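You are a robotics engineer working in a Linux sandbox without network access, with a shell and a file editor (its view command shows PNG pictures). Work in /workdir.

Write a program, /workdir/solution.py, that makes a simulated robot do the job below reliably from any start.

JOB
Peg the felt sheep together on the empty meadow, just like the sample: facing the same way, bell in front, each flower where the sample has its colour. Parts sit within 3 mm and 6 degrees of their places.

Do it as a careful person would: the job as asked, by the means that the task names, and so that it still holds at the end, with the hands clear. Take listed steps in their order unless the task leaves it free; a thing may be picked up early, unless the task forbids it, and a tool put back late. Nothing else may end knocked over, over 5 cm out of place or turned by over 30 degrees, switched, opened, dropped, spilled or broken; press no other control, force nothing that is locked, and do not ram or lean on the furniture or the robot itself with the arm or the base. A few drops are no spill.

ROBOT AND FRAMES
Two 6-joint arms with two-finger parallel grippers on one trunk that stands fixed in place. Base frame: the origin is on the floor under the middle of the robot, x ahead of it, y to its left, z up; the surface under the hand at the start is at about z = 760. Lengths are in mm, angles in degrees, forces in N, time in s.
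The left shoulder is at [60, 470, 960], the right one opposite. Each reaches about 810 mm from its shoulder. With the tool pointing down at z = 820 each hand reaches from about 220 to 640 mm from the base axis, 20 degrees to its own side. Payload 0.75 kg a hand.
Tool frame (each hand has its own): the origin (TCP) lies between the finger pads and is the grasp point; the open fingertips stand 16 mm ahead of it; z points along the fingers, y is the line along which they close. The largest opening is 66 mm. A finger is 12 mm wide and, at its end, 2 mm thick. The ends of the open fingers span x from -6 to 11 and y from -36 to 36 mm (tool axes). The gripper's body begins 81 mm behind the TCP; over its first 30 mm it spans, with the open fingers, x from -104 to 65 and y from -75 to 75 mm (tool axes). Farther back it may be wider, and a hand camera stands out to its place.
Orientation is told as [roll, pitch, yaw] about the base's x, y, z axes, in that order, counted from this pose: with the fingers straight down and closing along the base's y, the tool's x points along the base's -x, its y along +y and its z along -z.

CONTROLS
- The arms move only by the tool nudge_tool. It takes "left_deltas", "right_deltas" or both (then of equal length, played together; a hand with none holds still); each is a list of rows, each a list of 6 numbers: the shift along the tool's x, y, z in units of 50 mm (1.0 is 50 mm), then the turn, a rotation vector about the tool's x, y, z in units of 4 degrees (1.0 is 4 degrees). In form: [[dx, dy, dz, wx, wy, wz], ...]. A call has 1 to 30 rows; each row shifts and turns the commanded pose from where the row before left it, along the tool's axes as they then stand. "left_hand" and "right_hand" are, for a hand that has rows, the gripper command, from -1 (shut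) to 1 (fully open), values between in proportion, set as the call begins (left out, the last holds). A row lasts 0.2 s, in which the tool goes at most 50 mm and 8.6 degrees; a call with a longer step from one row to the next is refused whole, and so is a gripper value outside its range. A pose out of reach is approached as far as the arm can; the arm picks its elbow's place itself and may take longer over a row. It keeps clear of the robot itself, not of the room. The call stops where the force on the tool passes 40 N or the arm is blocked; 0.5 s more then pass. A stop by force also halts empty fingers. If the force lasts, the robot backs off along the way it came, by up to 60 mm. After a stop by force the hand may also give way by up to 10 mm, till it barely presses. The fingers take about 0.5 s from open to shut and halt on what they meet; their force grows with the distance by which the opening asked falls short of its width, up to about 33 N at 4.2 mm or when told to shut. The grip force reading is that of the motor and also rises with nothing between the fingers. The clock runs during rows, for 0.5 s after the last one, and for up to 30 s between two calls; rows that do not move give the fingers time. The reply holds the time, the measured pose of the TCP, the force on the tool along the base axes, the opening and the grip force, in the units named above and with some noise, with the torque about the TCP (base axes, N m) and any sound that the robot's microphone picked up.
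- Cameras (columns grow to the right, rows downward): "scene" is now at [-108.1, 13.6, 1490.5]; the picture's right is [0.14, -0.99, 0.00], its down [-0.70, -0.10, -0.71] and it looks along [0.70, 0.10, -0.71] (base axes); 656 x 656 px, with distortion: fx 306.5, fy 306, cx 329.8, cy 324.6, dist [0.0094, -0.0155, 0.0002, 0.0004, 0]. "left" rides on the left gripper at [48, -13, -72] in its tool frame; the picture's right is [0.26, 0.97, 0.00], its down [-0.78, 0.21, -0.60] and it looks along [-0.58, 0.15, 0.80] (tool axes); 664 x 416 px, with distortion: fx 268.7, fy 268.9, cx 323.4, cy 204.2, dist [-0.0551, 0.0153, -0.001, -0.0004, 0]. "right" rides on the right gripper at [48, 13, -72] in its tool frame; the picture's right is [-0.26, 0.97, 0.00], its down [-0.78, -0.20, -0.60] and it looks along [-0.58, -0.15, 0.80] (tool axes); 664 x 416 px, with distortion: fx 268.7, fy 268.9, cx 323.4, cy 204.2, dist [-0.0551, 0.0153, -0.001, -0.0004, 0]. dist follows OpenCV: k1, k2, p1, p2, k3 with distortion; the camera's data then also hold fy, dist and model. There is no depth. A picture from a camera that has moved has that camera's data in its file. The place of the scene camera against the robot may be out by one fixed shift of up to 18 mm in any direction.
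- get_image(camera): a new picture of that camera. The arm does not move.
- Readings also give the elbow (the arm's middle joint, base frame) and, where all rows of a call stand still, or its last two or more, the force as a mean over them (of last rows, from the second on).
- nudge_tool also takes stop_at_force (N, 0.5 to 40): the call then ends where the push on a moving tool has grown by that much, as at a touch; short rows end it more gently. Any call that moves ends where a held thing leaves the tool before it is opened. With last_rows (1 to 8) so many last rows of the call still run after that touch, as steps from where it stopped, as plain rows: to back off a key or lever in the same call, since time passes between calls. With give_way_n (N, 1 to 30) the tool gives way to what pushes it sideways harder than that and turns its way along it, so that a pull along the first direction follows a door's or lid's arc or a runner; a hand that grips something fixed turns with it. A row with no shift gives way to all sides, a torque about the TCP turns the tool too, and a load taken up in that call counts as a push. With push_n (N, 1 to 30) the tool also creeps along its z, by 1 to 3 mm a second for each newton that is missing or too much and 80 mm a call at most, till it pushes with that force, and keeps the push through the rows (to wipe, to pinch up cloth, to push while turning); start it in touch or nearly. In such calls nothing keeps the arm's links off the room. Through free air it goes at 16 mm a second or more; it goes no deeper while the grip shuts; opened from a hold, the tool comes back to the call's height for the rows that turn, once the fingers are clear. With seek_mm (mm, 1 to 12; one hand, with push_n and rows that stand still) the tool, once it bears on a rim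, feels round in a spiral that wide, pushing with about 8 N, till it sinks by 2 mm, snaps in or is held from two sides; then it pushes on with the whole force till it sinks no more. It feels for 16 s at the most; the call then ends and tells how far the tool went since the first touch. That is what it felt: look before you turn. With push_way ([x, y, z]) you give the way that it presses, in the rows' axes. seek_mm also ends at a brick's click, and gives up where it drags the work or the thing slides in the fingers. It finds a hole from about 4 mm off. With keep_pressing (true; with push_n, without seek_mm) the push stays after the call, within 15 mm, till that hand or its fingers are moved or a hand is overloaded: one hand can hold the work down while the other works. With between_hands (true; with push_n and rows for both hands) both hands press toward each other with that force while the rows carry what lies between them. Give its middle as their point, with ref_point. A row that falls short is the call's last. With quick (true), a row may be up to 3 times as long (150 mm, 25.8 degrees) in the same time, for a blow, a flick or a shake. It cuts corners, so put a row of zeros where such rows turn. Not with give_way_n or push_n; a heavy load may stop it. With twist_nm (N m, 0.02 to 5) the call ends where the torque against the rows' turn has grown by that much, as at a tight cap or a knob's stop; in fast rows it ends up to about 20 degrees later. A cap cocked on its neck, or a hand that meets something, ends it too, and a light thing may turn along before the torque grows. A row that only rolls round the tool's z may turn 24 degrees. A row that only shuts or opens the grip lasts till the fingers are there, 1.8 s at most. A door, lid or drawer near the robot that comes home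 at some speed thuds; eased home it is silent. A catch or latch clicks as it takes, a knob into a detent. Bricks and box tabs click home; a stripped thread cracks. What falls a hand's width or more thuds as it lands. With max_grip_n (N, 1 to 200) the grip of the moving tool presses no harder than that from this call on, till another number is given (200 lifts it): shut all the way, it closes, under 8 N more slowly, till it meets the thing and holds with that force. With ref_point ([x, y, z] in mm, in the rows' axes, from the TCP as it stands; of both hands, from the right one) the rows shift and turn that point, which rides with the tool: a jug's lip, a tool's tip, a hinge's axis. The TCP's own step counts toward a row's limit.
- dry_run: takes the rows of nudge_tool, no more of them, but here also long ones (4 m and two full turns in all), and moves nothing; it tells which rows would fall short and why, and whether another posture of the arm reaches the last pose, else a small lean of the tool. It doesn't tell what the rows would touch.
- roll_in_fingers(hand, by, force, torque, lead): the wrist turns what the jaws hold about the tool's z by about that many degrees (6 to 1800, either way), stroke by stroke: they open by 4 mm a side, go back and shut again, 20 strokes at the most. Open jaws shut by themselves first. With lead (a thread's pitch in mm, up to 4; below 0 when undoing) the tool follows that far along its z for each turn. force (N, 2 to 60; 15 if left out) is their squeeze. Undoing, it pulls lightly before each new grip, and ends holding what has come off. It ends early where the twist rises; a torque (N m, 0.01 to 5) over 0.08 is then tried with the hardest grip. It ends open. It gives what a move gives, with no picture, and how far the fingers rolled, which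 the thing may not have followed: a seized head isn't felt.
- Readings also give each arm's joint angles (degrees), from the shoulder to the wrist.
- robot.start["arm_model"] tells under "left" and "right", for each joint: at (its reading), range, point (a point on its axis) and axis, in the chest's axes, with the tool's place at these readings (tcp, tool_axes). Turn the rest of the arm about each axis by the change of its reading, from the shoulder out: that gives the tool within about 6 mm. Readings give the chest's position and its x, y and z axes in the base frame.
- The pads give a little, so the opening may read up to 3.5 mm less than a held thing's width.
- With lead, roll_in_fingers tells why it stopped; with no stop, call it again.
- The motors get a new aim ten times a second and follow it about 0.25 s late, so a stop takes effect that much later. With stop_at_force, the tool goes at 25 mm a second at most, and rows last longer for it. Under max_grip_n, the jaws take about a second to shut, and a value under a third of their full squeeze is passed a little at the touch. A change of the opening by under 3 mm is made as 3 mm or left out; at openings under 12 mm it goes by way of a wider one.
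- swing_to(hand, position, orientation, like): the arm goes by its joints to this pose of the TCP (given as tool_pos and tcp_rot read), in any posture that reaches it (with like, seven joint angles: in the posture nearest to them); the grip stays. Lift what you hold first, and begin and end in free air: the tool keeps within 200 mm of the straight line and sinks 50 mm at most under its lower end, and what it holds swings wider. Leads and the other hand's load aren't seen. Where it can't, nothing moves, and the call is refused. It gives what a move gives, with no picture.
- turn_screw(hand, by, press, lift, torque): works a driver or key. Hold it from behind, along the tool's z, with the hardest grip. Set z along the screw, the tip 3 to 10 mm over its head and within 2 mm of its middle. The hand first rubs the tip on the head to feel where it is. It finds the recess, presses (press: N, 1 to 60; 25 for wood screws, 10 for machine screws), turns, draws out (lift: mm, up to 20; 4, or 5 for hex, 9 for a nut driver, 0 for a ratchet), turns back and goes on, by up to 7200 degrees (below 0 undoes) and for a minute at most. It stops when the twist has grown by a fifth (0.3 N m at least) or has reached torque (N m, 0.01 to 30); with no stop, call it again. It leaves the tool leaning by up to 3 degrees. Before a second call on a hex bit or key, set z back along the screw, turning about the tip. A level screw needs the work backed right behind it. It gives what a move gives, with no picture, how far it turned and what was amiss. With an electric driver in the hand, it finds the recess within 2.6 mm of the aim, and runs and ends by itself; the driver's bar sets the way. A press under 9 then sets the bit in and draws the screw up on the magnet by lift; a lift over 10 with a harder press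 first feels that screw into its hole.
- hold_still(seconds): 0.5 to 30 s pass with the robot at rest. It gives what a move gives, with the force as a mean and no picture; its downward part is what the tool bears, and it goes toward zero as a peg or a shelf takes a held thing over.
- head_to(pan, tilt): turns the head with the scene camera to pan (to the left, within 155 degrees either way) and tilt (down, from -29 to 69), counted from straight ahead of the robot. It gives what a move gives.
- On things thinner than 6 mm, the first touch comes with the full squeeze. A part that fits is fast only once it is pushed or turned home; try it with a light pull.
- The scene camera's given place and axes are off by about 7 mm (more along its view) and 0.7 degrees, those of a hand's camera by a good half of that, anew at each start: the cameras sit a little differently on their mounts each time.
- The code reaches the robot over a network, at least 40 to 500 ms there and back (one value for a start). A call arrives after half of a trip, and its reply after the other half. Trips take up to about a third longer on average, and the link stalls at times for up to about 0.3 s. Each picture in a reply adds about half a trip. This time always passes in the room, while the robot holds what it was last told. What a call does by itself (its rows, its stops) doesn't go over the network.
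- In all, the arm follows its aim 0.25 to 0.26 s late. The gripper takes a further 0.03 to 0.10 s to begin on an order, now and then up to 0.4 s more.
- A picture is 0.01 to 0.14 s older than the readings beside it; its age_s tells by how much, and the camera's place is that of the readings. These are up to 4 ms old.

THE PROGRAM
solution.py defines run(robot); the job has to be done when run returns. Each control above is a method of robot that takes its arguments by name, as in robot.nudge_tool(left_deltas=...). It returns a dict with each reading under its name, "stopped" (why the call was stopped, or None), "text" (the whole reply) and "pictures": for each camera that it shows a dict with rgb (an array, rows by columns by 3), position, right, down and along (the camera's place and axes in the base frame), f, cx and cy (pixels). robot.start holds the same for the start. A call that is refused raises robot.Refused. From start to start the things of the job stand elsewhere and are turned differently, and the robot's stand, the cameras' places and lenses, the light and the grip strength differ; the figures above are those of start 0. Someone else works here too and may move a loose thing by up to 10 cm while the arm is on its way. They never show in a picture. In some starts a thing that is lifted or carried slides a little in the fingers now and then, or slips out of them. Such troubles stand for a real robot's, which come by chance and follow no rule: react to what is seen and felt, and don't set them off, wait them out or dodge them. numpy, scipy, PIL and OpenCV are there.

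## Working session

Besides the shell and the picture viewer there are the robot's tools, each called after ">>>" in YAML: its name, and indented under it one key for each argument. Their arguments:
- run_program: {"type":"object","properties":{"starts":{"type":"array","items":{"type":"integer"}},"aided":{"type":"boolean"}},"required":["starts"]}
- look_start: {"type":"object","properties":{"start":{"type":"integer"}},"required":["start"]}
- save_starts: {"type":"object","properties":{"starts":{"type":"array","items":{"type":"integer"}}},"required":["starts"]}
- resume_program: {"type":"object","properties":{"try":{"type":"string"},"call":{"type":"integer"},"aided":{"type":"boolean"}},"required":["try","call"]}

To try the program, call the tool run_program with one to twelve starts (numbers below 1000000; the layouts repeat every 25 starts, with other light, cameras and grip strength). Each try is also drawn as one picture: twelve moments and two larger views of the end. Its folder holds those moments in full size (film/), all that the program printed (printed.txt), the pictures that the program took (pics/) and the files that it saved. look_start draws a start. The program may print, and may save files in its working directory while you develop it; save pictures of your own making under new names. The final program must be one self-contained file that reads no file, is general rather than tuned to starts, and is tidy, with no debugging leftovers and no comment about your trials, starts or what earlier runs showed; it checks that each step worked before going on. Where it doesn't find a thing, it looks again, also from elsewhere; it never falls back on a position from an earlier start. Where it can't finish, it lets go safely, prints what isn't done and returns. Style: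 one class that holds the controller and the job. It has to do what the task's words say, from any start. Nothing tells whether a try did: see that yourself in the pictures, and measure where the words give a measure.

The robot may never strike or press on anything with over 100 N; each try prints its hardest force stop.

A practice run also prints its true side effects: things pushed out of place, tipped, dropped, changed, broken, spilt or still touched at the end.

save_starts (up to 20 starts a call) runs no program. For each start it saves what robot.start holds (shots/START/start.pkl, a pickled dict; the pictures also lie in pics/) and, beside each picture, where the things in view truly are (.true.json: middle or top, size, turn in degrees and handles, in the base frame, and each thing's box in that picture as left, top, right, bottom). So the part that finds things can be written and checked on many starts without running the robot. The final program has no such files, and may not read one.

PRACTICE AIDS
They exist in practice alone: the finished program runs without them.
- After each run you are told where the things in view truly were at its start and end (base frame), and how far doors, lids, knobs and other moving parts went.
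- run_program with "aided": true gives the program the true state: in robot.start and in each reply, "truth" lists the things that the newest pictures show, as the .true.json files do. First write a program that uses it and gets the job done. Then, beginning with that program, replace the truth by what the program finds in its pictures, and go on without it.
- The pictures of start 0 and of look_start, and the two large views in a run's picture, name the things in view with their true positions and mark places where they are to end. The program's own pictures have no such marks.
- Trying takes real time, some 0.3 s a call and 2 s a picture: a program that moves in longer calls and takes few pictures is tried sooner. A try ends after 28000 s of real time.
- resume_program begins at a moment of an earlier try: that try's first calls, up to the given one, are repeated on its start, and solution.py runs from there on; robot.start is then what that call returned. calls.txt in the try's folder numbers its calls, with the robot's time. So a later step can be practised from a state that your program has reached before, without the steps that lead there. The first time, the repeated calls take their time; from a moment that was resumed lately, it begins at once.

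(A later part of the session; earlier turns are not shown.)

```bash
cd /workdir; cat src/f_survey.py src/g_plan.py
```

```text
    # ------------------------------------------------------------ taking stock

    def stance(self, hand, target, swing, lean, spin, distance, back):
        """A pose high above the work from which the hand's camera takes in the target and what is round it."""
        arm, side = self.arms[hand], 1 if hand == "left" else -1
        outward = heading(target - arm.shoulder)
        pose = pointing(outward + swing * side, lean, spin * side)
        pose[:3, 3] = target - [back, 0, 0] - pose[:3, :3] @ (turn("y", -22)[:3, 2] * distance + arm.mount[:3, 3])
        pose[2, 3] += max(0, SURVEY_HEIGHT - lowest(gripper(FULL_OPEN), pose))
        poses = np.array([shift(*turn("z", outward)[:3, 0] * -step) @ pose for step in range(0, 400, 10)])
        return poses[np.argmin(np.maximum(self.strain(hand, poses), 0.9))]

    def overview(self, target, stances):
        views = []
        for hand in HANDS:
            self.park(OTHER[hand])
            for stance in stances:
                with contextlib.suppress(Trouble):
                    self.travel(hand, self.stance(hand, target, *stance))
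                    views.append(self.look(hand))
        return views

    def rough_meadows(self):
        """Rough poses of what may be the empty meadow, as the head sees it from one way after another."""
        for pan, tilt in ((0, 45), (25, 50), (-25, 50), (0, 30)):
            for hand in HANDS:
                self.park(hand)
            self.robot.head_to(pan=pan, tilt=tilt)
            picture = self.robot.get_image(camera="scene")["pictures"]["scene"]
            for patch in green_patches(make_view(picture, given_camera(picture), self.tints["scene"]))[:1]:
                yield patch.pose

    def find_mount(self, hand, views):
        """Where the hand's camera sits, from the fingers in its pictures."""
        rig = Record(doubt=np.array([6, 6, 6, 0.4, 0.4, 0.4]), poses=lambda state: len(views) * [
            shift(*state[:3]) @ CAMERA_MOUNT[hand] @ twist(np.r_[0, 0, 0, state[3:]])])
        for view in views:
            view.pose, view.fingers = CAMERA_MOUNT[hand], []
        fit(views, [place(views[0].own, np.eye(4), [1e-3] * 6)], searches=(40, 25, 12, 6, 3, 2), rig=rig)
        self.arms[hand].mount = views[0].pose

    def calibrate(self, views, things, searches, others=()):
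        """Fit these things together with the errors of the joint readings."""
        begin = np.concatenate([self.arms[hand].offsets for hand in HANDS])

        def poses(state):
            for hand, offsets in zip(HANDS, (begin + state).reshape(2, 6)):
                self.arms[hand].offsets = offsets
            return [self.aimed(view).pose for view in views]

        fit(views, things, others, searches, Record(doubt=np.tile(OFFSET_DOUBT, 2), poses=poses))

    def calibrate_on_meadow(self, views, rough):
        """Calibrate cameras and arms; the meadow's rim is fitted first, then its holes either way round."""
        for hand, arm in self.arms.items():
            arm.offsets = np.zeros(6)
            self.find_mount(hand, [view for view in views if view.hand == hand])
        rim = place(MEADOW[:2], rough, (30, 30, 0.01, 0.01, 0.01, 15))
        self.calibrate(views, [rim], (45, 30, 18, 10, 5))
        tries = [place(MEADOW, rim.pose @ turn("z", angle), LEVEL_DOUBT) for angle in (0, 180)]
        for meadow in tries:
            fit(views, [meadow], searches=(5, 3))
        self.ground.part = max(tries, key=lambda thing: thing.match)
        self.calibrate(views, [self.ground.part], (4, 2.5))
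        return self.ground.part.match > 0.7

    def read_sample(self, views):
        """Learn from the sample which colour goes where and which way the sheep faces."""
        spots = [spots_of(views, colour, TABLE + 43, 10)[:3] for colour in COLOURS]
        fits = [(*align(FLOWER_HOLES, [seen[k] for k in order]), [COLOURS[k] for k in order])
                for seen in itertools.product(*spots) for order in itertools.permutations(range(4))]
        pose, errors, colours = min(fits, key=lambda found: found[1].max(), default=(None, np.array([np.inf]), None))
        if errors.max() > 4:
            return False
        ground = Thing(part=place(MEADOW, pose))
        ways = [sum(sheep_seats(ground, colours, facing), []) for facing in (0, 180)]
        heads = np.array([[carry(seat_pose(seat), KINDS["head"].middle) for seat in seats if seat.kind == "head"]
                          for seats in ways])
        facing = int(np.argmax(vote(views, "black", heads)))
        things = [ground.part] + [stand_in(seat) for seat in ways[facing]]
        points = carry(inv(pose), np.concatenate([cloud(thing)[::5] for thing in things]))
        self.fixtures = [place([piece(points[ConvexHull(points).vertices], None, like="sample")], pose)]
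        self.stages = sheep_seats(self.ground, colours, 180 * facing)
        self.seats = sum(self.stages, [])
        return True

    def begin(self):
        """Find the meadow, calibrate the arms on it and read the sample."""
        for rough in self.rough_meadows():
            views = self.overview(carry(rough, [0, 0, MEADOW_TOP]), STANCES)
            if self.calibrate_on_meadow(views, rough):
                break
        else:
            raise Trouble("the empty meadow is not in sight")
        for offset in ((130, -130, 0), (130, 130, 0), None):
            if self.read_sample(views):
                return views
            if offset:
                views += self.overview(self.ground.part.pose[:3, 3] + offset, STANCES[1:4])
        raise Trouble("the sample is not in sight")

    @property
    def built(self):
        return [seat.part for seat in [self.ground] + self.seats if seat.part]

    @property
    def things(self):
        return self.built + self.loose + self.fixtures + [self.rack.part] * bool(self.rack.part)

    def without(self, part):
        return [thing for thing in self.things if thing is not part]

    def scene_round(self, point, *but, reach=190):
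        return [thing for thing in self.things if thing not in but and norm(thing.pose[:2, 3] - point[:2]) < reach
                + 100 * (thing is self.rack.part)]

    def level_at(self, spot):
        """The height of the table, the rack or the meadow at a spot."""
        for support, top in ((self.rack.part, RACK_TOP), (self.ground.part, MEADOW_TOP)):
            if support and clearance(support.shape, support.pose, [[spot[0], spot[1], TABLE + 7]]) < 0:
                return TABLE + top
        return TABLE

    def refind_meadow(self, views):
        old = self.ground.part.pose
        shape = merged(self.built, old)
        found = recognise(best_views(views, carry(old, [0, 0, 20]), []), shape, [old], [], doubt=LEVEL_DOUBT, reach=15)
        if found.rating < SURE:
            for spot in [spot for spot in spots_of(views, "grass", TABLE + MEADOW_TOP, 55)[:3]
                         if norm(spot - self.fixtures[0].pose[:3, 3]) > 90]:
                poses = [shift(*spot[:2], TABLE) @ turn("z", yaw) for yaw in range(0, 360, 15)]
                found = max(found, recognise(best_views(views, spot, []), shape, poses, [], doubt=LEVEL_DOUBT, reach=35),
                            key=lambda thing: thing.rating)
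        if found.rating > LIKELY:
            move_with(self.built, found.pose)

    def check_seats(self, views):
        """See which of the seats that were worked on hold their part; one that sits badly counts as loose.

        A part that was once seen to sit well keeps its seat unless it is clearly seen to have left it.
        Gives the seats whose part cannot be made out."""
        unseen = []
        for seat in sorted(self.seats, key=lambda seat: bool(seat.part)):
            covered = any(other.part and seat.kind in RESTS_ON.get(other.kind, ()) for other in self.seats)
            if seat.tries and seat.base.part and not covered:
                old, seat.part = seat.part, None
                poses = [old.pose] if old else list(seat_pose(seat) @ symmetries(seat.kind)[:4])
                poses += [shift(z=z) @ pose for z in (5, 10) for pose in poses]
                part = self.recognise_part(views, seat.kind, poses, seat_floor(seat), (3, 3, 3, 4, 4, 4), 4)
                if part.rating < (SURE if old else LIKELY):
                    seat.part = old
                    unseen += [seat] * bool(old and part.rating < LIKELY)
                elif sits_well(seat, part.pose, 1.6 if old or seat.tries > 3 else 1.2):
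                    seat.part = old or part
                else:
                    self.loose.append(part)
        return unseen

    def recognise_part(self, views, kind, poses, floor=-np.inf, doubt=USUAL_DOUBT, reach=8):
        """A part fitted from the likeliest of these poses; if it seems to rest on a level, it is laid exactly on it."""
        middle = carry(poses[0], KINDS[kind].middle)
        scene = self.scene_round(middle)
        part = recognise(best_views(views, middle, scene), SHAPES[kind], poses, scene, floor, doubt, reach)
        if part.rating:
            middle = carry(part.pose, KINDS[kind].middle)
            gap = lowest(part.shape, part.pose) - self.level_at(middle)
            if abs(gap) < 5 and not np.isfinite(floor):
                part.pose = shift(z=-gap) @ part.pose
            part.kind, part.upset = kind, bool(part.pose[2, 2] < 0.7)
            part.rating *= self.unclaimed(middle) * self.credit(middle)
        return part

    def find_again(self, view, part):
        """See anew how a loose part lies, for it may lie in another way than was thought; forget it if it is not there."""
        info = KINDS[part.kind]
        middle = carry(part.pose, info.middle)
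        self.loose.remove(part)
        best, level = self.recognise_part([view], part.kind, [part.pose], reach=14), self.level_at(middle)
        if best.rating < CERTAIN or best.match < CLEAR_MATCH:
            tries = [self.recognise_part([view], part.kind, resting(part.kind, [tilt], middle, level), doubt=FALLEN_DOUBT,
                                         reach=14) for tilt in info.usual + info.fallen + info.tipping]
            other = max(tries, key=lambda found: found.rating)
            best = other if other.rating > 1.1 * best.rating else best
        if best.rating < LIKELY:
            raise Trouble(f"the {part.kind} part is not where it should be")
        if part.kind == "tuft":
            poses = tufts_in_line(view, carry(best.pose, info.middle), level)
            best.pose = aim_peg([view], best, poses, self.scene_round(middle))
        part.pose, part.upset, part.rating = best.pose, bool(best.pose[2, 2] < 0.7), best.rating
        self.loose.append(part)

    def inspect(self, part):
        """Look at a loose part from near by."""
        middle = carry(part.pose, KINDS[part.kind].middle)
        for hand in sorted(HANDS, key=lambda hand: norm(self.arms[hand].shoulder - middle)):
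            self.park(OTHER[hand])
            pose = self.viewpoint(hand, middle + ring(14, z=3, count=6), 140, lambda back: 4 * np.abs(back[:, 2] - 0.8), [part])
            if pose is not None:
                self.travel(hand, pose)
                return self.find_again(self.look(hand), part)

    def unclaimed(self, point):
        """Whether a point lies outside all known things; a peg may have a part round it."""
        return all(clearance([piece for piece in thing.shape if piece.stuff != "peg"], thing.pose, [point]) > 2
                   for thing in self.things)

    def credit(self, points):
        """How far a likeness at these points is believed: less far from the meadow, and where the fingers met nothing."""
        far = ramp(norm(points[..., :2] - self.ground.part.pose[:2, 3]), 340, 440)
        return 1 - 0.2 * far - 0.2 * np.any([norm(points - miss) < 20 for miss in self.misses], 0)

    def wanted(self, kind):
        return (sum(seat.kind == kind and not seat.part for seat in self.seats)
                - sum(part.kind == kind for part in self.loose))

    def candidates(self, views, kind, level, height, count):
        """The clearest unclaimed spots at which a part of a kind may rest on a level, with its middle so much higher."""
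        info = KINDS[kind]
        for stuff in info.stuffs:
            spots = (spot for spot in spots_of(views, stuff, level + height, info.radius, self.credit)
                     if self.unclaimed(spot) and any(level in (self.level_at(point), TABLE + RACK_FLOOR)
                                                     for point in spot + ring(12, count=4)))
            yield from itertools.islice(spots, count)

    def find_loose(self, views, kind, fallen, count, enough):
        """Add up to so many parts of a kind that rest in the usual way, or in any way and on anything."""
        info, found, full = KINDS[kind], [], len(self.loose) + count
        racked = kind in RACKED and not fallen
        tilts, doubt = (info.usual + info.fallen + info.tipping, FALLEN_DOUBT) if fallen else (info.usual, USUAL_DOUBT)
        heights = np.unique([round(carry(resting(kind, [tilt], np.zeros(2), 0, 360)[0], info.middle)[2] / 8) * 8
                             for tilt in tilts])
        for level, height in itertools.product((TABLE, TABLE + RACK_TOP, TABLE + MEADOW_TOP) if fallen else
                                               (TABLE + RACK_FLOOR * racked,), heights):
            for spot in self.candidates(views, kind, level, height, count + 3):
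                poses = [pose for pose in resting(kind, tilts, spot, level)
                         if abs(carry(pose, info.middle)[2] - spot[2]) < 6]
                part = self.recognise_part(views, kind, poses, TABLE + RACK_TOP + 2 if racked else -np.inf,
                                           doubt, info.radius)
                (self.loose if part.rating > (CERTAIN if fallen else SURE) else found).append(part)
                if len(self.loose) == full:
                    return True
        for part in sorted(found, key=lambda part: -part.rating):
            if len(self.loose) < full and part.rating > enough and self.unclaimed(carry(part.pose, info.middle)):
                self.loose.append(part)
        return len(self.loose) == full

    def find_rack(self):
        """The rack, from the legs and flowers that stand in it."""
        racked = [part for part in self.loose if part.kind in RACKED and np.isfinite(part.floor)]
        holes = [np.array(RACK_WIDE_HOLES if part.kind == "leg" else RACK_FLOWER_HOLES) for part in racked]
        spots = np.array([part.pose[:3, 3] for part in racked])
        best = []
        for i, j in itertools.combinations(range(len(racked)), 2):
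            for pair in itertools.product(holes[i], holes[j]):
                local = carry(inv(align(pair, spots[[i, j]])[0]), spots)[:, :2]
                matches = [(hole, spot) for mine, at, spot in zip(holes, local, spots) for hole in mine if norm(hole - at) < 3]
                best = max(best, matches, key=len)
        if len(best) > 4 or (len(best) > 2 and not self.rack.part):
            self.rack.part = place(RACK, align(*zip(*best))[0])

    def find_sign(self, views):
        for spot in [spot for spot in spots_of(views, "wool", TABLE + 14, 22) if self.unclaimed(spot)][:3]:
            poses = [shift(*spot[:2], TABLE) @ turn("z", yaw) for yaw in range(0, 180, 15)]
            sign = recognise(best_views(views, spot, self.things), SIGN, poses, self.things, reach=30)
            if sign.rating > LIKELY:
                self.fixtures[1:] = [sign]
                return

    def take_stock(self, views):
        """Find where everything is now, looking again from elsewhere while a part is missing."""
        middle = self.ground.part.pose[:3, 3]
        targets = [self.last_spot, middle + [-170, 0, 0], middle + [0, 200, 0], middle + [0, -200, 0]]
        known, self.loose = self.loose, []
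        self.refind_meadow(views)
        unseen = self.check_seats(views)
        for old in known:
            part = self.recognise_part(views, old.kind, [old.pose], old.floor, reach=5)
            if part.rating > SURE and self.wanted(old.kind) > 0:
                self.loose.append(part)
        while True:
            for fallen, kind in itertools.product((False, True), KINDS):
                if self.wanted(kind) > 0:
                    lenient = len(targets) < 4 if fallen else kind in RACKED
                    self.find_loose(views, kind, fallen, self.wanted(kind), LIKELY if lenient else SURE)
                if kind == "leg":
                    self.find_rack()
            if not targets or not any(self.wanted(kind) > 0 for kind in KINDS):
                break
            views = views + self.overview(targets.pop(0), STANCES[1:4])
        for seat in unseen:
            if self.find_loose(views, seat.kind, True, 1, CERTAIN):
                seat.part = None
        if len(self.fixtures) < 2:
            self.find_sign(views)
        for part in list(self.loose):
            if not np.isfinite(part.floor) and (part.upset or part.rating < (SURE if part.kind in PEGGED else CERTAIN)):
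                with contextlib.suppress(Trouble):
                    self.inspect(part)
        self.table += [thing.pose[:2, 3] for thing in self.things]

    # ------------------------------------------------------------ choosing grasps
    # Tables of costs have one row for each hand and one column for each grasp.

    def reach_cost(self, hand, poses):
        """What it costs to hold the tool at these poses and a little above them; a stretched arm is less steady."""
        costs, lean = np.full(len(poses), np.inf), angle_between(poses[:, :3, 2], np.array(DOWN))
        fair = np.flatnonzero(lean < MOST_LEAN)
        gap = lowest(GRIPPER_BODY, poses[fair]) - TABLE
        costs[fair] = (self.strain(hand, poses[fair]) + (lean[fair] / 50) ** 2 + ramp(lean[fair], 58, MOST_LEAN)
                       + np.where(gap > 2, 3 * ramp(gap, 7, 2), np.inf))
        fair = np.isfinite(costs)
        elbow = self.joints_for(hand, poses[fair])[:, 2]
        costs[fair] += (0.5 * self.strain(hand, shift(z=HOVER) @ poses[fair])
                        + 3 * ramp(elbow, 65, 25) ** 2 + 3 * ramp(elbow, 40, 25))
        return costs

    def hold_costs(self, land, poses, widths, play=OPEN_PLAY, spare=0.0):
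        """What it costs to hold these widths with the tool at these poses, among the things of a relief."""
        costs = np.array([self.reach_cost(hand, poses) for hand in HANDS])
        fair = np.isfinite(costs).any(0)
        if fair.any():
            costs[:, fair] += room_cost(land, poses[fair], np.broadcast_to(widths, fair.shape)[fair], play, spare)[0]
        return costs

    def seat_costs(self, land, seat, grasps):
        """What it costs to fill a seat with these grasps, for each of the part's symmetries."""
        tools = (seat_pose(seat) @ symmetries(seat.kind)[:, None] @ grasps.pose).reshape(-1, 4, 4)
        keys = tools.reshape(-1, 16) @ np.sqrt(np.arange(2, 18))
        _, first, same = np.unique(keys.round(5), return_index=True, return_inverse=True)
        count = len(grasps.width)
        costs = self.hold_costs(land, tools[first], grasps.width[first % count], RELEASE_PLAY, seat.depth - seat.peck)
        return costs[:, same].reshape(2, -1, count)

    def onward_costs(self, seat, things):
        """What it costs to fill a seat among these things."""
        return self.seat_costs(relief(things), seat, GRASPS[seat.kind]).min(1)

    def own_costs(self, kind):
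        """What each grasp of a kind costs by itself; one like a grasp that has failed costs more."""
        grasps = GRASPS[kind]
        return grasps.cost + sum(1.5 * ramp(norm((grasps.pose - pose)[:, :3, 1:3].reshape(-1, 6)), 0.6, 0.2)
                                 for failed, pose in self.failures if failed == kind)

    def pick_costs(self, part, also=()):
        """What it costs to take a part; the fingertips may come to rest on what it lies on."""
        land, grasps = relief(self.without(part) + list(also)), GRASPS[part.kind]
        return self.hold_costs(land, part.pose @ grasps.pose, grasps.width, spare=PICK_SPARE) + self.own_costs(part.kind)

    def order_of(self, seats, earlier):
        """An order for the seats of a stage in which those filled first are least in the way."""
        def cost_as_last(seat):
            others = [stand_in(other) for other in earlier + seats if other is not seat]
            return np.min(self.onward_costs(seat, self.built + others) + GRASPS[seat.kind].cost) + 0.5 * (seat.kind in COLOURS)

        seats, order = list(seats), []
        while len(seats) > 1:
            order.insert(0, min(seats, key=cost_as_last))
            seats.remove(order[0])
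        return seats + order

    def free_spots(self, things, count=8):
        """Places on the table, well apart, that are far from these things and near the robot."""
        table = ConvexHull(self.table).equations
        grid = np.stack(np.meshgrid(np.arange(240, 660, 15), np.arange(-330, 330, 15)), -1).reshape(-1, 2)
        grid = grid[(grid @ table[:, :2].T + table[:, 2]).max(1) < -5]
        room = KDTree(np.concatenate([cloud(thing)[:, :2] for thing in things])).query(grid)[0]
        spots = []
        for spot in grid[np.argsort(0.1 * norm(grid - [360, 0]) - np.minimum(room, 60))]:
            if all(norm(spot - other) > 65 for other in spots):
                spots.append(spot)
        return [np.r_[spot, TABLE] for spot in spots[:count]]

    def rests_for(self, part, things, land):
        """Free places where a part can be put down on its way: poses on the table or the rack, and seats in the rack."""
        kind, info, rack, rests = part.kind, KINDS[part.kind], self.rack.part, []
        spots, points = self.free_spots(things), thinned(SHAPES[kind], 12)
        if rack and kind in ("body", "head", "collar"):
            spots += list(carry(rack.pose, [(x, 0, RACK_TOP) for x in (19, 78, 138)]))
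        for tilts, step, cost, steady in ((info.usual * (kind not in PEGGED), 15, 0.0, True),
                                          (info.fallen * (part.upset or kind == "tuft"), 30, 2.0, True),
                                          (info.tipping * part.upset, 30, 9.0, False)):
            for spot in spots:
                rests += [Record(pose=pose, seat=None, cost=cost, steady=steady)
                          for pose in resting(kind, tilts, spot, spot[2], step)
                          if headroom(land, carry(pose, points))[MARGINS.index(10)] > -10.5]
        holes = RACK_WIDE_HOLES if kind in ("leg", "ear") else RACK_NARROW_HOLES if kind in PEGGED else []
        for hole, yaw in itertools.product(holes if rack else (), range(0, 360, 15)):
            seat = new_seat(kind, self.rack, shift(*hole, RACK_FLOOR + (kind == "ear")) @ turn("z", yaw), 9)
            if all(norm(thing.pose[:2, 3] - seat_pose(seat)[:2, 3]) > 30 for thing in self.loose if thing is not part):
                rests.append(Record(pose=seat_pose(seat), seat=seat, cost=1.0, steady=True))
        return rests

    def detours(self, part, onward, hop=HOP, also=()):
        """The rests for a part, what it costs to get on from each, and the costs of going by way of the best one.

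        The way from a rest may lead over further rests; each time the part is put down costs a hop.
        Where the part tips over, the way on is not known, and the rest's own cost stands for it."""
        things, grasps, own = self.without(part) + list(also), GRASPS[part.kind], self.own_costs(part.kind)
        land = relief(things)
        rests = self.rests_for(part, things, land)
        holds = np.array([self.hold_costs(land, rest.pose @ grasps.pose, grasps.width, spare=PICK_SPARE)
                          for rest in rests]).reshape(-1, *onward.shape)
        costs = np.full(onward.shape, np.inf)
        for _ in range(3):
            values = np.where([rest.steady for rest in rests], (holds + own + np.minimum(onward, costs)).min((1, 2)), hop)
            values += [hop + rest.cost for rest in rests]
            costs = (holds + values[:, None, None]).min(0, initial=np.inf)
        return Record(land=land, rests=rests, values=values, costs=costs)

    def best_rest(self, hand, detours, spare=REST_SPARE):
        """The best place to put down the part in the fingers."""
        part, best = self.arms[hand].holds, Record(cost=np.inf)
        for rest, value in zip(detours.rests, np.minimum(detours.values, 30)):
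            turns = symmetries(part.kind) if part.kind in PEGGED else np.eye(4)[None]
            tools = rest.pose @ turns @ inv(part.in_hand)
            costs = self.hold_costs(detours.land, tools, part.width, RELEASE_PLAY, spare)[HANDS.index(hand)] + value
            if costs.min() < best.cost:
                best = Record(cost=costs.min(), rest=rest, symmetry=turns[np.argmin(costs)], land=detours.land)
        return best

    def choose_top(self, leg, onward):
        """Take that end of a fallen leg for its top by which it is handled better."""
        poses, costs = (leg.pose, leg.pose @ END_FOR_END), []
        for leg.pose in poses:
            costs.append(np.min(self.pick_costs(leg) + np.minimum(onward, 9)))
        leg.pose = poses[np.argmin(costs)]

    def choose_way(self, seat, parts, onward):
        """The part, the hand and the grasp with which to begin filling a seat."""
        for part in parts:
            if part.kind == "leg" and part.upset:
                self.choose_top(part, onward)
        picks = {part: self.pick_costs(part) for part in parts}
        hop, ideal = hop_cost(seat), np.min(onward + GRASPS[seat.kind].cost)
        best = min((best_way(part, costs + onward) for part, costs in picks.items()),
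                   key=lambda way: way.cost, default=Record(cost=np.inf))
        for part in sorted(picks, key=lambda part: picks[part].min())[:2]:
            if best.cost > hop + 1 + picks[part].min() + ideal:
                detours = self.detours(part, onward, hop)
                best = min(best, best_way(part, picks[part] + detours.costs, detours), key=lambda way: way.cost)
        return best

    def held_way(self, hand, seat, onward, detours):
        """How the part in the fingers goes on: into its seat, or to a rest, with one of its symmetries."""
        part = self.arms[hand].holds
        hold = Record(pose=inv(part.in_hand)[None], width=np.array([part.width]))
        costs = self.seat_costs(relief(self.things), seat, hold)[HANDS.index(hand), :, 0]
        way = Record(cost=costs.min(), rest=Record(seat=seat), symmetry=symmetries(part.kind)[np.argmin(costs)])
        if way.cost > hop_cost(seat) + 3 + np.min(onward + GRASPS[part.kind].cost):
            detours = detours or self.detours(part, onward, hop_cost(seat))
            way = min(way, self.best_rest(hand, detours), key=lambda way: way.cost)
        return way
```

```bash
cd /workdir; grep -n "SEAT ear" runs/033_start112/notes.txt | head -3; awk '/SEAT ear 13 try 1/{f=1} f' runs/033_start112/notes.txt | cut -c1-200 | grep -v "edge\|sway\|LETGO" | head -70
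```

```text
259:[t1388 c568] SEAT ear 12 try 1
277:[t1493 c605] SEAT ear 13 try 1
294:[t1682 c649] SEAT ear 13 try 2
[t1493 c605] SEAT ear 13 try 1
  detours 480 best 8.6 in 64s
[t1493 c605]  pick ear left lean 52/45 w 31.3 cost 17.4 rest [689. 172. 763.]
  spot r 0.64 m 0.83 n 98 [-0.1 -0.7  0.2  0.6  2.6  0.3]
  spot r 0.62 m 0.88 n 127 [-0.  -0.2  0.4 -0.1  1.  -0. ]
[t1543 c614]   grip 30.7 8.2 F [-0.9, 1.0, 0.6] q [  29.   63.   49.  -25.   34. -138.]
  hold [-0.3 -0.1  0.8 -4.   8.9 -5.6] 30.7
  onward 14.1 (array([570.,  74., 763., -16., -29.,  76.]), False)
   STOPPED 620 stopped in row 8 (left hand): the held thing left the tool; the commanded pose is now the measured one
TROUBLE the ear part slipped out of the fingers @ advance put_down lay travel follow drive
the ear part slipped out of the fingers; looking again
[t1632 c644]  INSPECT ear 0.51 True [675. 110. 763.]
  again ear r 0.59 upset True tilt 61 [ 3.1 -0.7  0.1  2.2 -1.4 -2.5] true [([590.0, -118.0, 895.0], -132.0, 9), ([673.0, 99.0, 766.0], 170.0, 71)]
[t1682 c649] STOCK #############.. [('tuft', np.float64(0.47))] missing []
[t1682 c649] SEAT ear 13 try 2
  detours 1056 best 8.6 in 135s
TROUBLE no ear part is in reach @ _run_module_as_main _run_code <module> advance
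no ear part is in reach; looking again
[t1770 c669]  INSPECT ear 0.52 True [676. 110. 763.]
  again ear r 0.59 upset True tilt 61 [ 1.9 -0.6  0.1  1.4 -1.  -1.3] true [([590.0, -118.0, 895.0], -132.0, 9), ([673.0, 99.0, 766.0], 170.0, 71)]
[t1803 c674] STOCK #############.. [('tuft', np.float64(0.48))] missing []
[t1803 c674] SEAT ear 13 try 6
  detours 1056 best 12.6 in 36s
TROUBLE no ear part is in reach @ _run_module_as_main _run_code <module> advance
no ear part is in reach; looking again
[t1891 c694]  INSPECT ear 0.51 True [677. 109. 763.]
  again ear r 0.59 upset True tilt 63 [ 1.8 -0.1  0.2  1.1 -1.4 -1.2] true [([590.0, -118.0, 895.0], -132.0, 9), ([673.0, 99.0, 766.0], 170.0, 71)]
[t1923 c699] STOCK #############.. [('tuft', np.float64(0.48))] missing []
[t1923 c699] SEAT ear 13 try 10
  detours 1056 best 16.7 in 41s
TROUBLE no ear part is in reach @ _run_module_as_main _run_code <module> advance
no ear part is in reach; looking again
[t2011 c719]  INSPECT ear 0.5 True [678. 109. 763.]
  again ear r 0.60 upset True tilt 63 [ 0.9 -0.2  0.2  1.6 -0.8 -0.7] true [([590.0, -118.0, 895.0], -132.0, 9), ([673.0, 99.0, 766.0], 170.0, 71)]
[t2041 c724] STOCK #############.. [('tuft', np.float64(0.49))] missing []
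[t2041 c724] SEAT ear 13 try 14
  detours 1056 best 20.7 in 32s
TROUBLE no ear part is in reach @ _run_module_as_main _run_code <module> advance
no ear part is in reach; looking again
[t2129 c744]  INSPECT ear 0.5 True [678. 109. 763.]
  again ear r 0.60 upset True tilt 64 [ 0.7  0.2  0.2  2.1 -1.1 -1.2] true [([590.0, -118.0, 895.0], -132.0, 9), ([673.0, 99.0, 766.0], 170.0, 71)]
[t2159 c749] STOCK #############.. [('tuft', np.float64(0.47))] missing []
[t2159 c749] SEAT tuft 14 try 1
  detours 240 best 5.7 in 25s
[t2159 c749]  pick tuft left lean 50/49 w 19.4 cost 9.2 rest [637.  22. 760.]
  spot r 0.52 m 0.86 n 86 [ 1.1 -0.9 -0.4  0.7 -1.7  1. ]
  again tuft r 0.51 upset False tilt 2 [-0.1  0.1  0.2 -0.  -2.1  2.8] true [([638.0, 25.0, 774.0], -115.0, 0), ([533.0, -144.0, 856.0], -34.0, 0)]
  spot r 0.45 m 0.86 n 103 [ 0.3 -0.  -0.3 -0.1  0.3 -0.1]
[t2197 c758]   grip 18.6 3.4 F [0.3, 1.4, 0.4] q [ 37.  64.  51. -15.  15.  18.]
  hold [-0.2 -0.1 -0.  -0.4 -2.5  0.2] 18.6
  onward 7.3 (array([ 385.,  -27.,  764.,   -0.,   -0., -136.]), True)
[t2221 c767]   meas w 0.91 m 0.82 n 143 seat [-0.2  1.7  1.9  0.3  0.3 -0.2] hand [ 0.1  0.2 -1.3  1.3  4.8 -1.2] rel [-2.   0.2 10.2 -0.3  5.  75.3]
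[t2236 c773]   meas w 0.93 m 0.82 n 185 seat [ 0.2 -0.2 -0.1 -0.2 -0.1  0.2] hand [ 0.2 -0.1  0.4  0.1  0.6  0.5] rel [-1.2  0.9  7.5  0.6  0.7 74.4] apart 91
[t2241 c775]   grip 18.2 17.7 F [-0.1, 0.1, -0.8] q [  41.   49.   80.   74.   50. -114.]
   PRESS tuft [1. 5.] [ 0.4 -0.1 -4.7] F [0.5, -0.1, -0.7] sag [-0.1 -1.4 -0.4  0.5  0.3  0.4]
[t2244 c778]   meas w 0.93 m 0.81 n 108 seat [ 1.6 -2.  -0.8 -0.  -0.4  0.6] hand [ 0.5  0.1  0.6  0.7  4.  -0.6] rel [-1.5 -3.  -4.6 -2.1  4.9 74.9]
   PRESS tuft [ 1.2 10. ] [ 0.5 -1.4 -9.1] F [-0.1, 0.1, 1.0] sag [-0.1 -1.4 -0.4  0.5  0.3  0.4]
[t2248 c781]   meas w 0.86 m 0.81 n 92 seat [ 2.2 -5.1 -0.8 -0.2 -0.2  0.5] hand [-0.  -0.   2.2  0.1 -1.1  0. ] rel [ 1.4 -1.9 -8.9 -4.3 -2.  77.2]
   SINK [ 1.  5. 10.] [-2.3  0.4 -8.9] True
[t2258 c787]   meas w 0.94 m 0.96 n 109 seat [-1.   3.5  1.4 -0.   0.5 -0.4] rel [ 0.6 -0.   0.1 -0.1  0.1 74.9]
  DONE tuft [0.3 0.2] m 0.96
[t2258 c787] SEAT tuft 14 try 2
[t2258 c787]  pick tuft right lean 30/30 w 19.4 cost 2.2  [387. -30. 764.]
  spot r 0.53 m 0.92 n 55 [ 1.2 -4.4  0.4 -0.1 -0.1  0.1]
  spot r 0.44 m 0.78 n 67 [ 1.1  0.2  0.3 -0.   0.  -0.1]
[t2292 c798]   grip 18.2 8.1 F [0.3, 0.8, -0.4] q [ 63.  48.  72. -34.  60. 100.]
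  hold [-0.1  0.  -0.2 -0.6 -0.5  0.4] 18.2
  onward 2.1 False
[t2320 c808]   meas w 0.84 m 0.87 n 119 seat [-0.   2.5  1.5 -0.7 -0.7  0. ] hand [ 1.3  0.1 -2.4 -0.7 -1.2  1. ] rel [  4.6   0.3  13.4   0.6   2.9 134.7]
[t2334 c814]   meas w 0.84 m 0.85 n 135 seat [ 0.1  0.4  0.2 -0.1  0.1 -0.1] hand [ 0.3  0.2 -0.1  0.9 -1.5 -0.3] rel [ -1.3   0.2   6.9   2.8  -0.6 134.9] apart 67
```

```bash
cd /workdir; awk '/SEAT ear 12 try 1/{f=1} f' runs/033_start120/notes.txt | cut -c1-200 | grep -v "edge\|LETGO\|grip\|spot" | head -90
```

```text
[t1203 c511] SEAT ear 12 try 1
  detours 473 best 7.8 in 27s
[t1203 c511]  pick ear right lean 20/50 w 16.3 cost 7.0  [441.  58. 762.]
  hold [-1.3  0.7 -0.1 -4.2 10.7 -6.9] 14.1
  onward 2.2 False
[t1288 c531]   meas w 0.88 m 0.78 n 77 seat [ 1.4 -1.5  4.1  1.2  0.3  0.6] hand [-0.5  0.4  1.3  0.8 -6.1 -5.8] rel [ 3.   4.9  0.1 -6.1  1.9  5.8]
[t1308 c538]   meas w 0.91 m 0.77 n 105 seat [ 0.4 -0.3 -0.3 -0.1 -0.1 -0.1] hand [ 0.1  0.1  0.  -0.5 -0.3 -5.2] rel [ 1.6  2.1  4.8 -0.1  1.1  5.5] apart 65
   PRESS ear [1. 5.] [-0.2  0.2 -3.3] F [2.7, 2.8, 1.3] sag [-0.1 -1.1 -1.4 -0.4  0.7  0.3]
[t1323 c546]   meas w 0.83 m 0.32 n 81 seat [ 1.5 -0.1  2.   0.5  1.1  3. ] hand [ -0.7  -0.3  -1.3   6.4 -22.8   5. ] rel [ -2.4  -3.2   1.7 -24.2  -2.1  -9.7]
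   SINK [1. 5. 9.] [ 0.9 -3.9  1.6] False
[t1344 c554]   meas w 0.85 m 0.56 n 119 seat [ 1.4  1.8 -0.9 -0.7 -0.5  0.5] hand [-0.5 -0.3  0.4  2.4 -6.  -1.7] rel [-4.2 -3.1  6.1 -7.8 -2.7 -0. ] apart 66
TROUBLE the ear part sits badly in the fingers @ advance put_down insert tool seating
the ear part sits badly in the fingers; looking again
  hold [ 0.7 -0.5 -0.2  0.9 -3.1  2.1] 11.4
  detours 480 best 8.2 in 54s
  again ear r 0.59 upset True tilt 141 [   4.     6.1   14.5   43.8 -120.5  -30.4] true [([455.0, -156.0, 770.0], 21.0, 133), ([579.0, 101.0, 764.0], -168.0, 31)]
[t1412 c567]  INSPECT ear 0.59 True [ 449. -145.  777.]
  again ear r 0.59 upset True tilt 140 [ 1.1 -0.3 -0.1 -0.4  0.7  0.7] true [([455.0, -156.0, 770.0], 21.0, 133), ([579.0, 101.0, 764.0], -168.0, 31)]
[t1484 c590]  INSPECT ear 0.48 False [571. 111. 762.]
  again ear r 0.53 upset False tilt 32 [ 0.8 -0.1  0.5  1.4 -1.6  4.2] true [([455.0, -156.0, 770.0], 21.0, 133), ([579.0, 101.0, 764.0], -168.0, 31)]
[t1506 c595]  INSPECT ear 0.61 True [ 450. -147.  777.]
  again ear r 0.62 upset True tilt 138 [ 0.7  1.5 -0.5 -2.6 -0.6 -0.2] true [([455.0, -156.0, 770.0], 21.0, 133), ([579.0, 101.0, 764.0], -168.0, 31)]
[t1527 c600] STOCK ############... [] missing []
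  sway 3.5 [-0.4  1.3  0.1  0.5  0.5  3.8] true [([569.0, -99.0, 846.0], 51.0, 0)] [([575.0, -116.0, 770.0], 48.0, 0)]
[t1527 c600] SEAT ear 12 try 2
  detours 480 best 7.2 in 42s
  detours 1044 best 7.2 in 104s
[t1527 c600]  pick ear left lean 70/41 w 15.6 cost 9.3 rest [572. 111. 763.]
  hold [-1.9 -0.4 -0.2 -7.6 -0.9  1.3] 14.8
  onward 7.9 (array([ 334., -110.,  763.,   -4.,   37., -120.]), False)
  again ear r 0.45 upset False tilt 37 [  2.4  -0.2   3.6  -0.8  12.3 -19.8] true [([455.0, -156.0, 770.0], 21.0, 133), ([347.0, -115.0, 764.0], -134.0, 50)]
[t1622 c626] SEAT ear 12 try 3
  detours 480 best 8.2 in 123s
[t1622 c626]  pick ear right lean 18/25 w 15.6 cost 7.2  [ 336. -110.  766.]
  again ear r 0.53 upset True tilt 52 [ -4.1   3.6   0.3  23.2 -30.    8.2] true [([455.0, -156.0, 770.0], 21.0, 133), ([347.0, -115.0, 764.0], -134.0, 50)]
  moved
[t1671 c631] SEAT ear 12 try 4
  detours 1056 best 9.2 in 128s
  detours 1056 best 9.2 in 81s
[t1671 c631]  pick ear right lean 46/6 w 31.3 cost 12.4 rest [ 332. -107.  766.]
  hold [-0.8 -0.5 -1.3 -8.8  2.6  3.9] 30.8
  onward 11.4 (array([ 405., -179.,  763.,  -31.,  -17.,   99.]), False)
  again ear r 0.57 upset False tilt 32 [ 1.5 -0.1  0.5 22.7  2.7  1. ] true [([455.0, -156.0, 770.0], 21.0, 133), ([397.0, -179.0, 764.0], 100.0, 31)]
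[t1746 c650] SEAT ear 12 try 5
  detours 480 best 10.2 in 33s
  detours 1048 best 10.2 in 56s
[t1746 c650]  pick ear right lean 30/12 w 15.6 cost 10.9 rest [ 407. -179.  763.]
  hold [-0.4  0.1 -0.1  0.   0.9  1.1] 14.8
  onward 10.2 (array([ 405., -179.,  763.,  -31.,  -17.,   99.]), False)
  again ear r 0.63 upset False tilt 31 [ 0.1  0.5  0.1 21.1  3.1 -0.3] true [([455.0, -156.0, 770.0], 21.0, 133), ([396.0, -178.0, 764.0], 98.0, 31)]
[t1817 c669] SEAT ear 12 try 6
  detours 480 best 11.2 in 25s
[t1817 c669]  pick ear right lean 18/27 w 15.6 cost 11.5  [ 405. -178.  763.]
  hold [-0.7  0.2  0.3  6.6 -5.   7. ] 13.7
  onward 2.3 False
[t1895 c690]   meas w 0.91 m 0.76 n 147 seat [ 0.  -0.9  1.1 -0.3  0.3 -1.6] hand [ 0.5  0.1 -1.9  6.8 -0.7 -0.1] rel [-1.3  0.9  9.   0.1  6.7  2.7]
[t1907 c695]   meas w 0.88 m 0.82 n 159 seat [-0.1 -0.2 -0.1  0.2 -0.4  0.3] hand [ 0.2  0.2  1.   3.2  3.  -1.5] rel [0.6 1.2 2.6 3.2 2.9 2.1] apart 71
   PRESS ear [1. 5.] [ 0.1  0.3 -3.8] F [1.4, 0.5, 0.6] sag [ 0.1 -1.3 -0.4 -0.3 -0.3  0.6]
[t1918 c701]   meas w 0.87 m 0.82 n 117 seat [ 0.1 -1.7 -1.3  0.8  0.1 -0.7] hand [-0.5  0.3  1.4 -0.7 -0.3  0.2] rel [ 2.2  1.1 -3.8 -0.8  0.5  0.5]
   PRESS ear [1.2 8. ] [-0.4  0.6 -5.2] F [-1.2, -0.7, 1.9] sag [ 0.1 -1.3 -0.4 -0.3 -0.3  0.6]
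[t1923 c704]   meas w 0.86 m 0.82 n 118 seat [-1.1 -3.6 -1.   2.2 -0.8 -1.2] hand [-0.5  0.4  1.9  1.6 -3.6  1.7] rel [ 2.9  1.8 -4.2 -4.7  6.4  0.8]
   SINK [1.  5.  5.2] [ 0.6  3.5 -4.1] False
[t1943 c712]   meas w 0.88 m 0.82 n 162 seat [ 0.9  5.8  0.4 -2.4  0.5  0.1] hand [-0.1 -0.1 -0.   0.9 -1.1  1.9] rel [-5.9 -3.5  5.6  0.6 -0.5 -1.6] apart 91
   PRESS ear [2.2 5. ] [-1.   0.2 -7.1] F [0.9, 0.2, -0.9] sag [ 0.2 -1.4 -0.5 -0.2 -0.3  0.8]
[t1954 c718]   meas w 0.90 m 0.80 n 133 seat [-1.5 -1.2  0.2  0.5 -0.5 -0. ] hand [ 0.3 -0.1 -0.8  2.7 -4.1  1.8] rel [-0.1 -0.1 -5.8 -2.1  5.5 -2. ]
   PRESS ear [1.2 8. ] [-0.7 -0.6 -8.3] F [-0.9, -0.7, -0.6] sag [ 0.2 -1.4 -0.5 -0.2 -0.3  0.8]
[t1958 c721]   meas w 0.89 m 0.79 n 128 seat [-1.  -0.8 -0.4  0.1 -0.7 -0.2] hand [ 0.4 -0.2 -1.2  3.1 -3.6  1.3] rel [ 0.1 -0.1 -7.6 -1.2  6.7 -1. ]
   SINK [2.2 5.  6.3] [ 0.3  0.2 -7.6] True
[t1968 c727]   meas w 0.91 m 0.89 n 114 seat [ 1.6  2.5 -0.  -0.8  1.2  0.3] rel [ 0.6 -0.2 -0.3 -7.8  7.  -1.3]
  DONE ear [ 2.4 10.5] m 0.89
[t1968 c727] SEAT ear 13 try 1
  detours 1056 best 4.6 in 54s
[t1968 c727]  pick ear right lean 115/25 w 29.0 cost 17.4 rest [ 451. -146.  776.]
  hold [-1.   0.3 -0.5 -1.3  2.8 -1.1] 28.9
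  onward 14.4 (array([ 420., -174.,  763.,   38.,   66.,  -51.]), False)
  again ear r 0.46 upset True tilt 73 [ 1.6 -0.4 -0.   1.8 -2.9  1.4] true [([441.0, -173.0, 766.0], -69.0, 71), ([536.0, -103.0, 895.0], 47.0, 13)]
[t2054 c749]  INSPECT ear 0.46 True [ 422. -175.  763.]
  again ear r 0.53 upset True tilt 73 [ 0.  -0.7  0.3 -3.   4.1 -1. ] true [([441.0, -173.0, 766.0], -69.0, 71), ([536.0, -103.0, 895.0], 47.0, 13)]
[t2061 c751] SEAT ear 13 try 2
  detours 1056 best 4.6 in 37s
[t2061 c751]  pick ear right lean 63/13 w 31.3 cost 9.0 rest [ 422. -175.  764.]
  hold [-3.6 -0.2 -2.6  3.4 -1.  -8.2] 30.4
  onward 13.5 (array([ 447., -170.,  763., -107.,    0.,  145.]), False)
  again ear r 0.44 upset True tilt 73 [ 2.1  1.2 -0.1 -0.3  0.1  2.6] true [([446.0, -178.0, 766.0], 173.0, 71), ([536.0, -103.0, 895.0], 47.0, 13)]
[t2153 c775]  INSPECT ear 0.44 True [ 449. -169.  763.]
  again ear r 0.51 upset True tilt 74 [-0.9  1.4  0.2  0.2 -0.8  1.5] true [([446.0, -178.0, 766.0], 173.0, 71), ([536.0, -103.0, 895.0], 47.0, 13)]
[t2158 c777] SEAT ear 13 try 3
  detours 1056 best 5.6 in 37s
[t2158 c777]  pick ear right lean 60/15 w 31.3 cost 10.0 rest [ 449. -167.  764.]
  hold [-1.9  0.2 -0.3  2.8  1.2 -3.2] 30.8
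```

```bash
cd /workdir; python3 dev/fin.py 031 | cut -c1-70; cat dev/pl.py | head -30; sed -n 1,60p dev/trace.py | cut -c1-260
```

```text
031 50 e(-18,36,95|4,8) e(-17,-8,95|0,8) h(-31,14,83|2,0) t(-32,13,1|0
031 51 e(-18,36,95|4,8) e(-16,-9,95|1,8) h(-30,13,83|3,0) t(-32,13,1|0
031 53 t(41,15,56|0) c(-23,14,61|2,0) b(8,15,46|1,0) legs 1100 fl 5000
031 54 e(-18,36,95|4,8) e(-16,-9,95|1,8) h(-30,13,83|2,0) t(-31,13,1|0
031 57 e(-16,-8,95|0,8) e(-17,37,95|3,8) h(-30,14,83|1,0) t(42,14,56|0
031 58 e(-15,-9,95|2,8) e(-18,36,95|5,8) h(-29,13,83|2,0) t(42,14,56|0
031 59 e(-17,37,95|0,8) e(-18,-8,95|-3,8) h(-31,15,83|-2,0) t(-32,14,1
031 61 h(-31,14,83|-1,0) t(40,13,56|0) c(-25,13,61|0,0) b(8,13,46|0,0)
031 62 e(-18,36,95|2,8) e(-18,-8,95|-2,8) h(-31,14,83|-1,0) t(-31,14,1
031 68 legs 09000 fl 0005
031 70 e(-16,-9,95|-2,8) e(-17,36,95|2,8) h(-29,13,83|0,0) t(42,13,56|
031 71 e(-18,35,95|4,8) e(-15,-9,95|2,8) h(-30,12,83|3,0) t(41,15,56|0
exec(open('/workdir/dev/lib.py').read())
def kind_of(n): return n.split()[0] if 'flower' in n else 'meadow' if 'meadow' in n else n.split()[-1]
def from_truth(n):
    b=SheepBuilder(Record(start=start_of(n)))
    for t in truth_of(n):
        kind=kind_of(t['name'])
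        if kind not in KINDS and kind!='meadow': continue
        P=shift(t['centre'][0],t['centre'][1],760 if kind=='ear' else t['foot_top_z'][0])@turn('z',t['yaw'])
        if kind=='ear': P=P@turn('z',-6.6)@shift(0,-15.5,0.6)@turn('x',-28.4)@turn('y',-12.6);P=shift(z=760-lowest(EAR,P))@P
        if kind=='meadow': b.ground.part=place(MEADOW,P);continue
        th=place(SHAPES[kind],P,floor=776 if kind in RACKED else -np.inf);th.kind=kind;th.upset=False;b.loose.append(th)
    b.find_rack();b.stages=sheep_seats(b.ground,COLOURS,0);b.seats=sum(b.stages,[]);b.table=[t.pose[:2,3] for t in b.things]
    return b
def lean(P): return angle_between(P[:3,2],np.array(DOWN))
def fill(b,seat,part): b.loose.remove(part);part.pose=seat_pose(seat);seat.part=part
def plan_all(n):
    b=from_truth(n);b.seats=[];out=[f'{n:2d}']
    for st in b.stages: b.seats+=b.order_of(st,b.seats)
    for seat in b.seats:
        if not any(p.kind==seat.kind for p in b.loose): out.append('NO '+seat.kind);seat.part=stand_in(seat);continue
        on=b.onward_costs(seat,b.things);txt=''
        for _ in range(4):
            seat.tries+=1;w=b.choose_way(seat,on);part=w.part
            txt+=f'{w.hand[0].upper()}{lean(part.pose@w.pose):.0f}:{w.cost:.1f}'
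            if not np.isfinite(w.cost): break
            arm=b.arms[w.hand];arm.holds=part;part.in_hand=inv(w.pose);part.width=w.width;b.loose.remove(part)
            then=b.held_way(w.hand,seat,on,w.detours);arm.holds=None;b.loose.append(part)
            if then.rest.seat is seat: break
            part.pose=then.rest.pose;txt+='^' if then.rest.seat else '~'
        out.append(seat.kind[:2]+' '+txt);fill(b,seat,part)
import time,traceback
NOTES=open('notes.txt','w')
def say(*a): print(*a,file=NOTES,flush=True)
def lean(P): return angle_between(P[:3,2],np.array(DOWN))
def hook(name,after=None,before=None):
    old=getattr(SheepBuilder,name)
    def new(b,*a,**k):
        if before: before(b,*a)
        r=old(b,*a,**k)
        if after: after(b,r,*a)
        return r
    setattr(SheepBuilder,name,new)
def _look(b,v,hand): v.index=sum(t.startswith('pic') for t,_ in b.robot.log)-1;b.lastview=v
hook('look',_look)
def T_(b): return f"[t{b.robot.last['t']:.0f} c{len(b.robot.log)}]"
def keep(b):
    r=b.robot;b.robot=None;lv=b.__dict__.pop('lastview',None);s=dumps(b);b.robot=r;b.lastview=lv
    r.states.append((len(r.log),s))
def _adv(b,seat): keep(b);b.robot.save();say(T_(b),'SEAT',seat.kind,b.seats.index(seat),'try',seat.tries)
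hook('advance',before=_adv)
hook('pick',before=lambda b,w:say(T_(b),' pick',w.part.kind,w.hand,f'lean {lean(w.pose):.0f}/{lean(w.part.pose@w.pose):.0f} w {w.width:.1f} cost {w.cost:.1f}','rest' if w.detours else '',w.part.pose[:3,3].round()),after=lambda b,r,w:r or say('  moved'))
_rec=recognise
def recognise(views,shape,poses,scene,*a,**k):
    r=_rec(views,shape,poses,scene,*a,**k);recognise.last=r;return r
_spot=SheepBuilder.spot
def spot(b,view,part,*a):
    p=part.pose
    r=_spot(b,view,part,*a)
    f=recognise.last
    if f.rating: say(f'  spot r {f.rating:.2f} m {f.match:.2f} n {f.count}',difference(f.pose,p).round(1));snap(b.robot,'spot '+part.kind,[view],[f],b.scene_round(p[:3,3],part),(p@part.pivot)[:3,3])
    return r
SheepBuilder.spot=spot
def _fa0(b,view,part): b.fa=part.pose
def _fa(b,r,view,part): say(f'  again {part.kind} r {part.rating:.2f} upset {part.upset} tilt {angle_between(part.pose[:3,2],np.array(UP)):.0f}',difference(part.pose,b.fa).round(1),'true',truth_of(b,part.kind));snap(b.robot,'again '+part.kind,[view],[part],b.s
hook('find_again',_fa,_fa0)
hook('inspect',before=lambda b,p:say(T_(b),' INSPECT',p.kind,round(p.rating,2),p.upset,p.pose[:3,3].round()))
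def _grip(b,r,hand,opening):
    if opening==0: say(T_(b),'  grip',b.arms[hand].opening,b.robot.last[hand+'_grip_force'],'F',b.robot.last[hand+'_force'],'q',b.arms[hand].joints.round())
    elif abs(b.arms[hand].opening-min(opening,66))>2: say('  open',opening,b.arms[hand].opening)
hook('grip',_grip)
def _hold0(b,hand,views,*a): b.h0=b.arms[hand].holds.in_hand
def _hold(b,r,hand,views,*a):
    if len(views)>1: return
    p=b.arms[hand].holds;say('  hold',untwist(inv(p.pivot)@inv(b.h0)@p.in_hand@p.pivot).round(1),b.arms[hand].opening);snap(b.robot,'hold '+p.kind,[b.lastview],[p],[],(p.pose@p.pivot)[:3,3])
hook('check_hold',_hold,_hold0)
hook('held_way',lambda b,w,*a:say(f'  onward {w.cost:.1f}',hasattr(w,'land') and (untwist(w.rest.pose).round(),bool(w.rest.seat))))
def _meas0(b,hand,seat,part,*a): b.m0=(seat_pose(seat),getattr(part,'in_hand',None));b.cur=(seat,part)
def truth_of(b,kind): return [(t['centre'],t['yaw'],t['tilt']) for t in (b.robot.truth or []) if kind in t['name']]
def _meas(b,r,hand,seat,part,*a):
    views=fit0.views
    held=b.arms[hand].holds;rel=untwist(inv(seat_pose(seat)@shift(*seat.tip)@shift(z=seat.depth*bool(held)))@part.pose@shift(*seat.tip))
    say(T_(b),f'  meas w {fit0.whole:.2f} m {part.match:.2f} n {part.count} seat',difference(seat_pose(seat),b.m0[0]).round(1),*(['hand',untwist(inv(part.pivot)@inv(b.m0[1])@part.in_hand@part.pivot).round(1)] if held else []),'rel',rel.round(1),*([f'apart {ang
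    snap(b.robot,('meas ' if held else 'left ')+part.kind,views,[seat.base.part,part]+[t for t in b.group_of(seat) if t is not seat.base.part and t is not part],[],mouth(seat,8))
hook('measure',_meas,_meas0)
def _edge(b,r,hand,point,targets,*a):
    say('   edge',(carry(b.tool_at(hand),point)-targets[-1]).round(1),'dz',round(targets[-1][2]-targets[0][2],1),'F',b.robot.last[hand+'_force'])
hook('edge',_edge)
hook('press',lambda b,r,hand,seat,*a:say('   PRESS',seat.kind,np.round(a,1),b.tip_offset(hand,seat).round(1),'F',b.robot.last[hand+'_force'],'sag',b.arms[hand].sag.round(1)))
hook('insert',lambda b,r,hand,seat,sym:say('  DONE',seat.kind,np.round(seat_error(seat,b.cur[1].pose),1),f'm {b.cur[1].match:.2f}'))
hook('viewpoint',lambda b,r,*a:r is None and say('  NOVIEW'))
```

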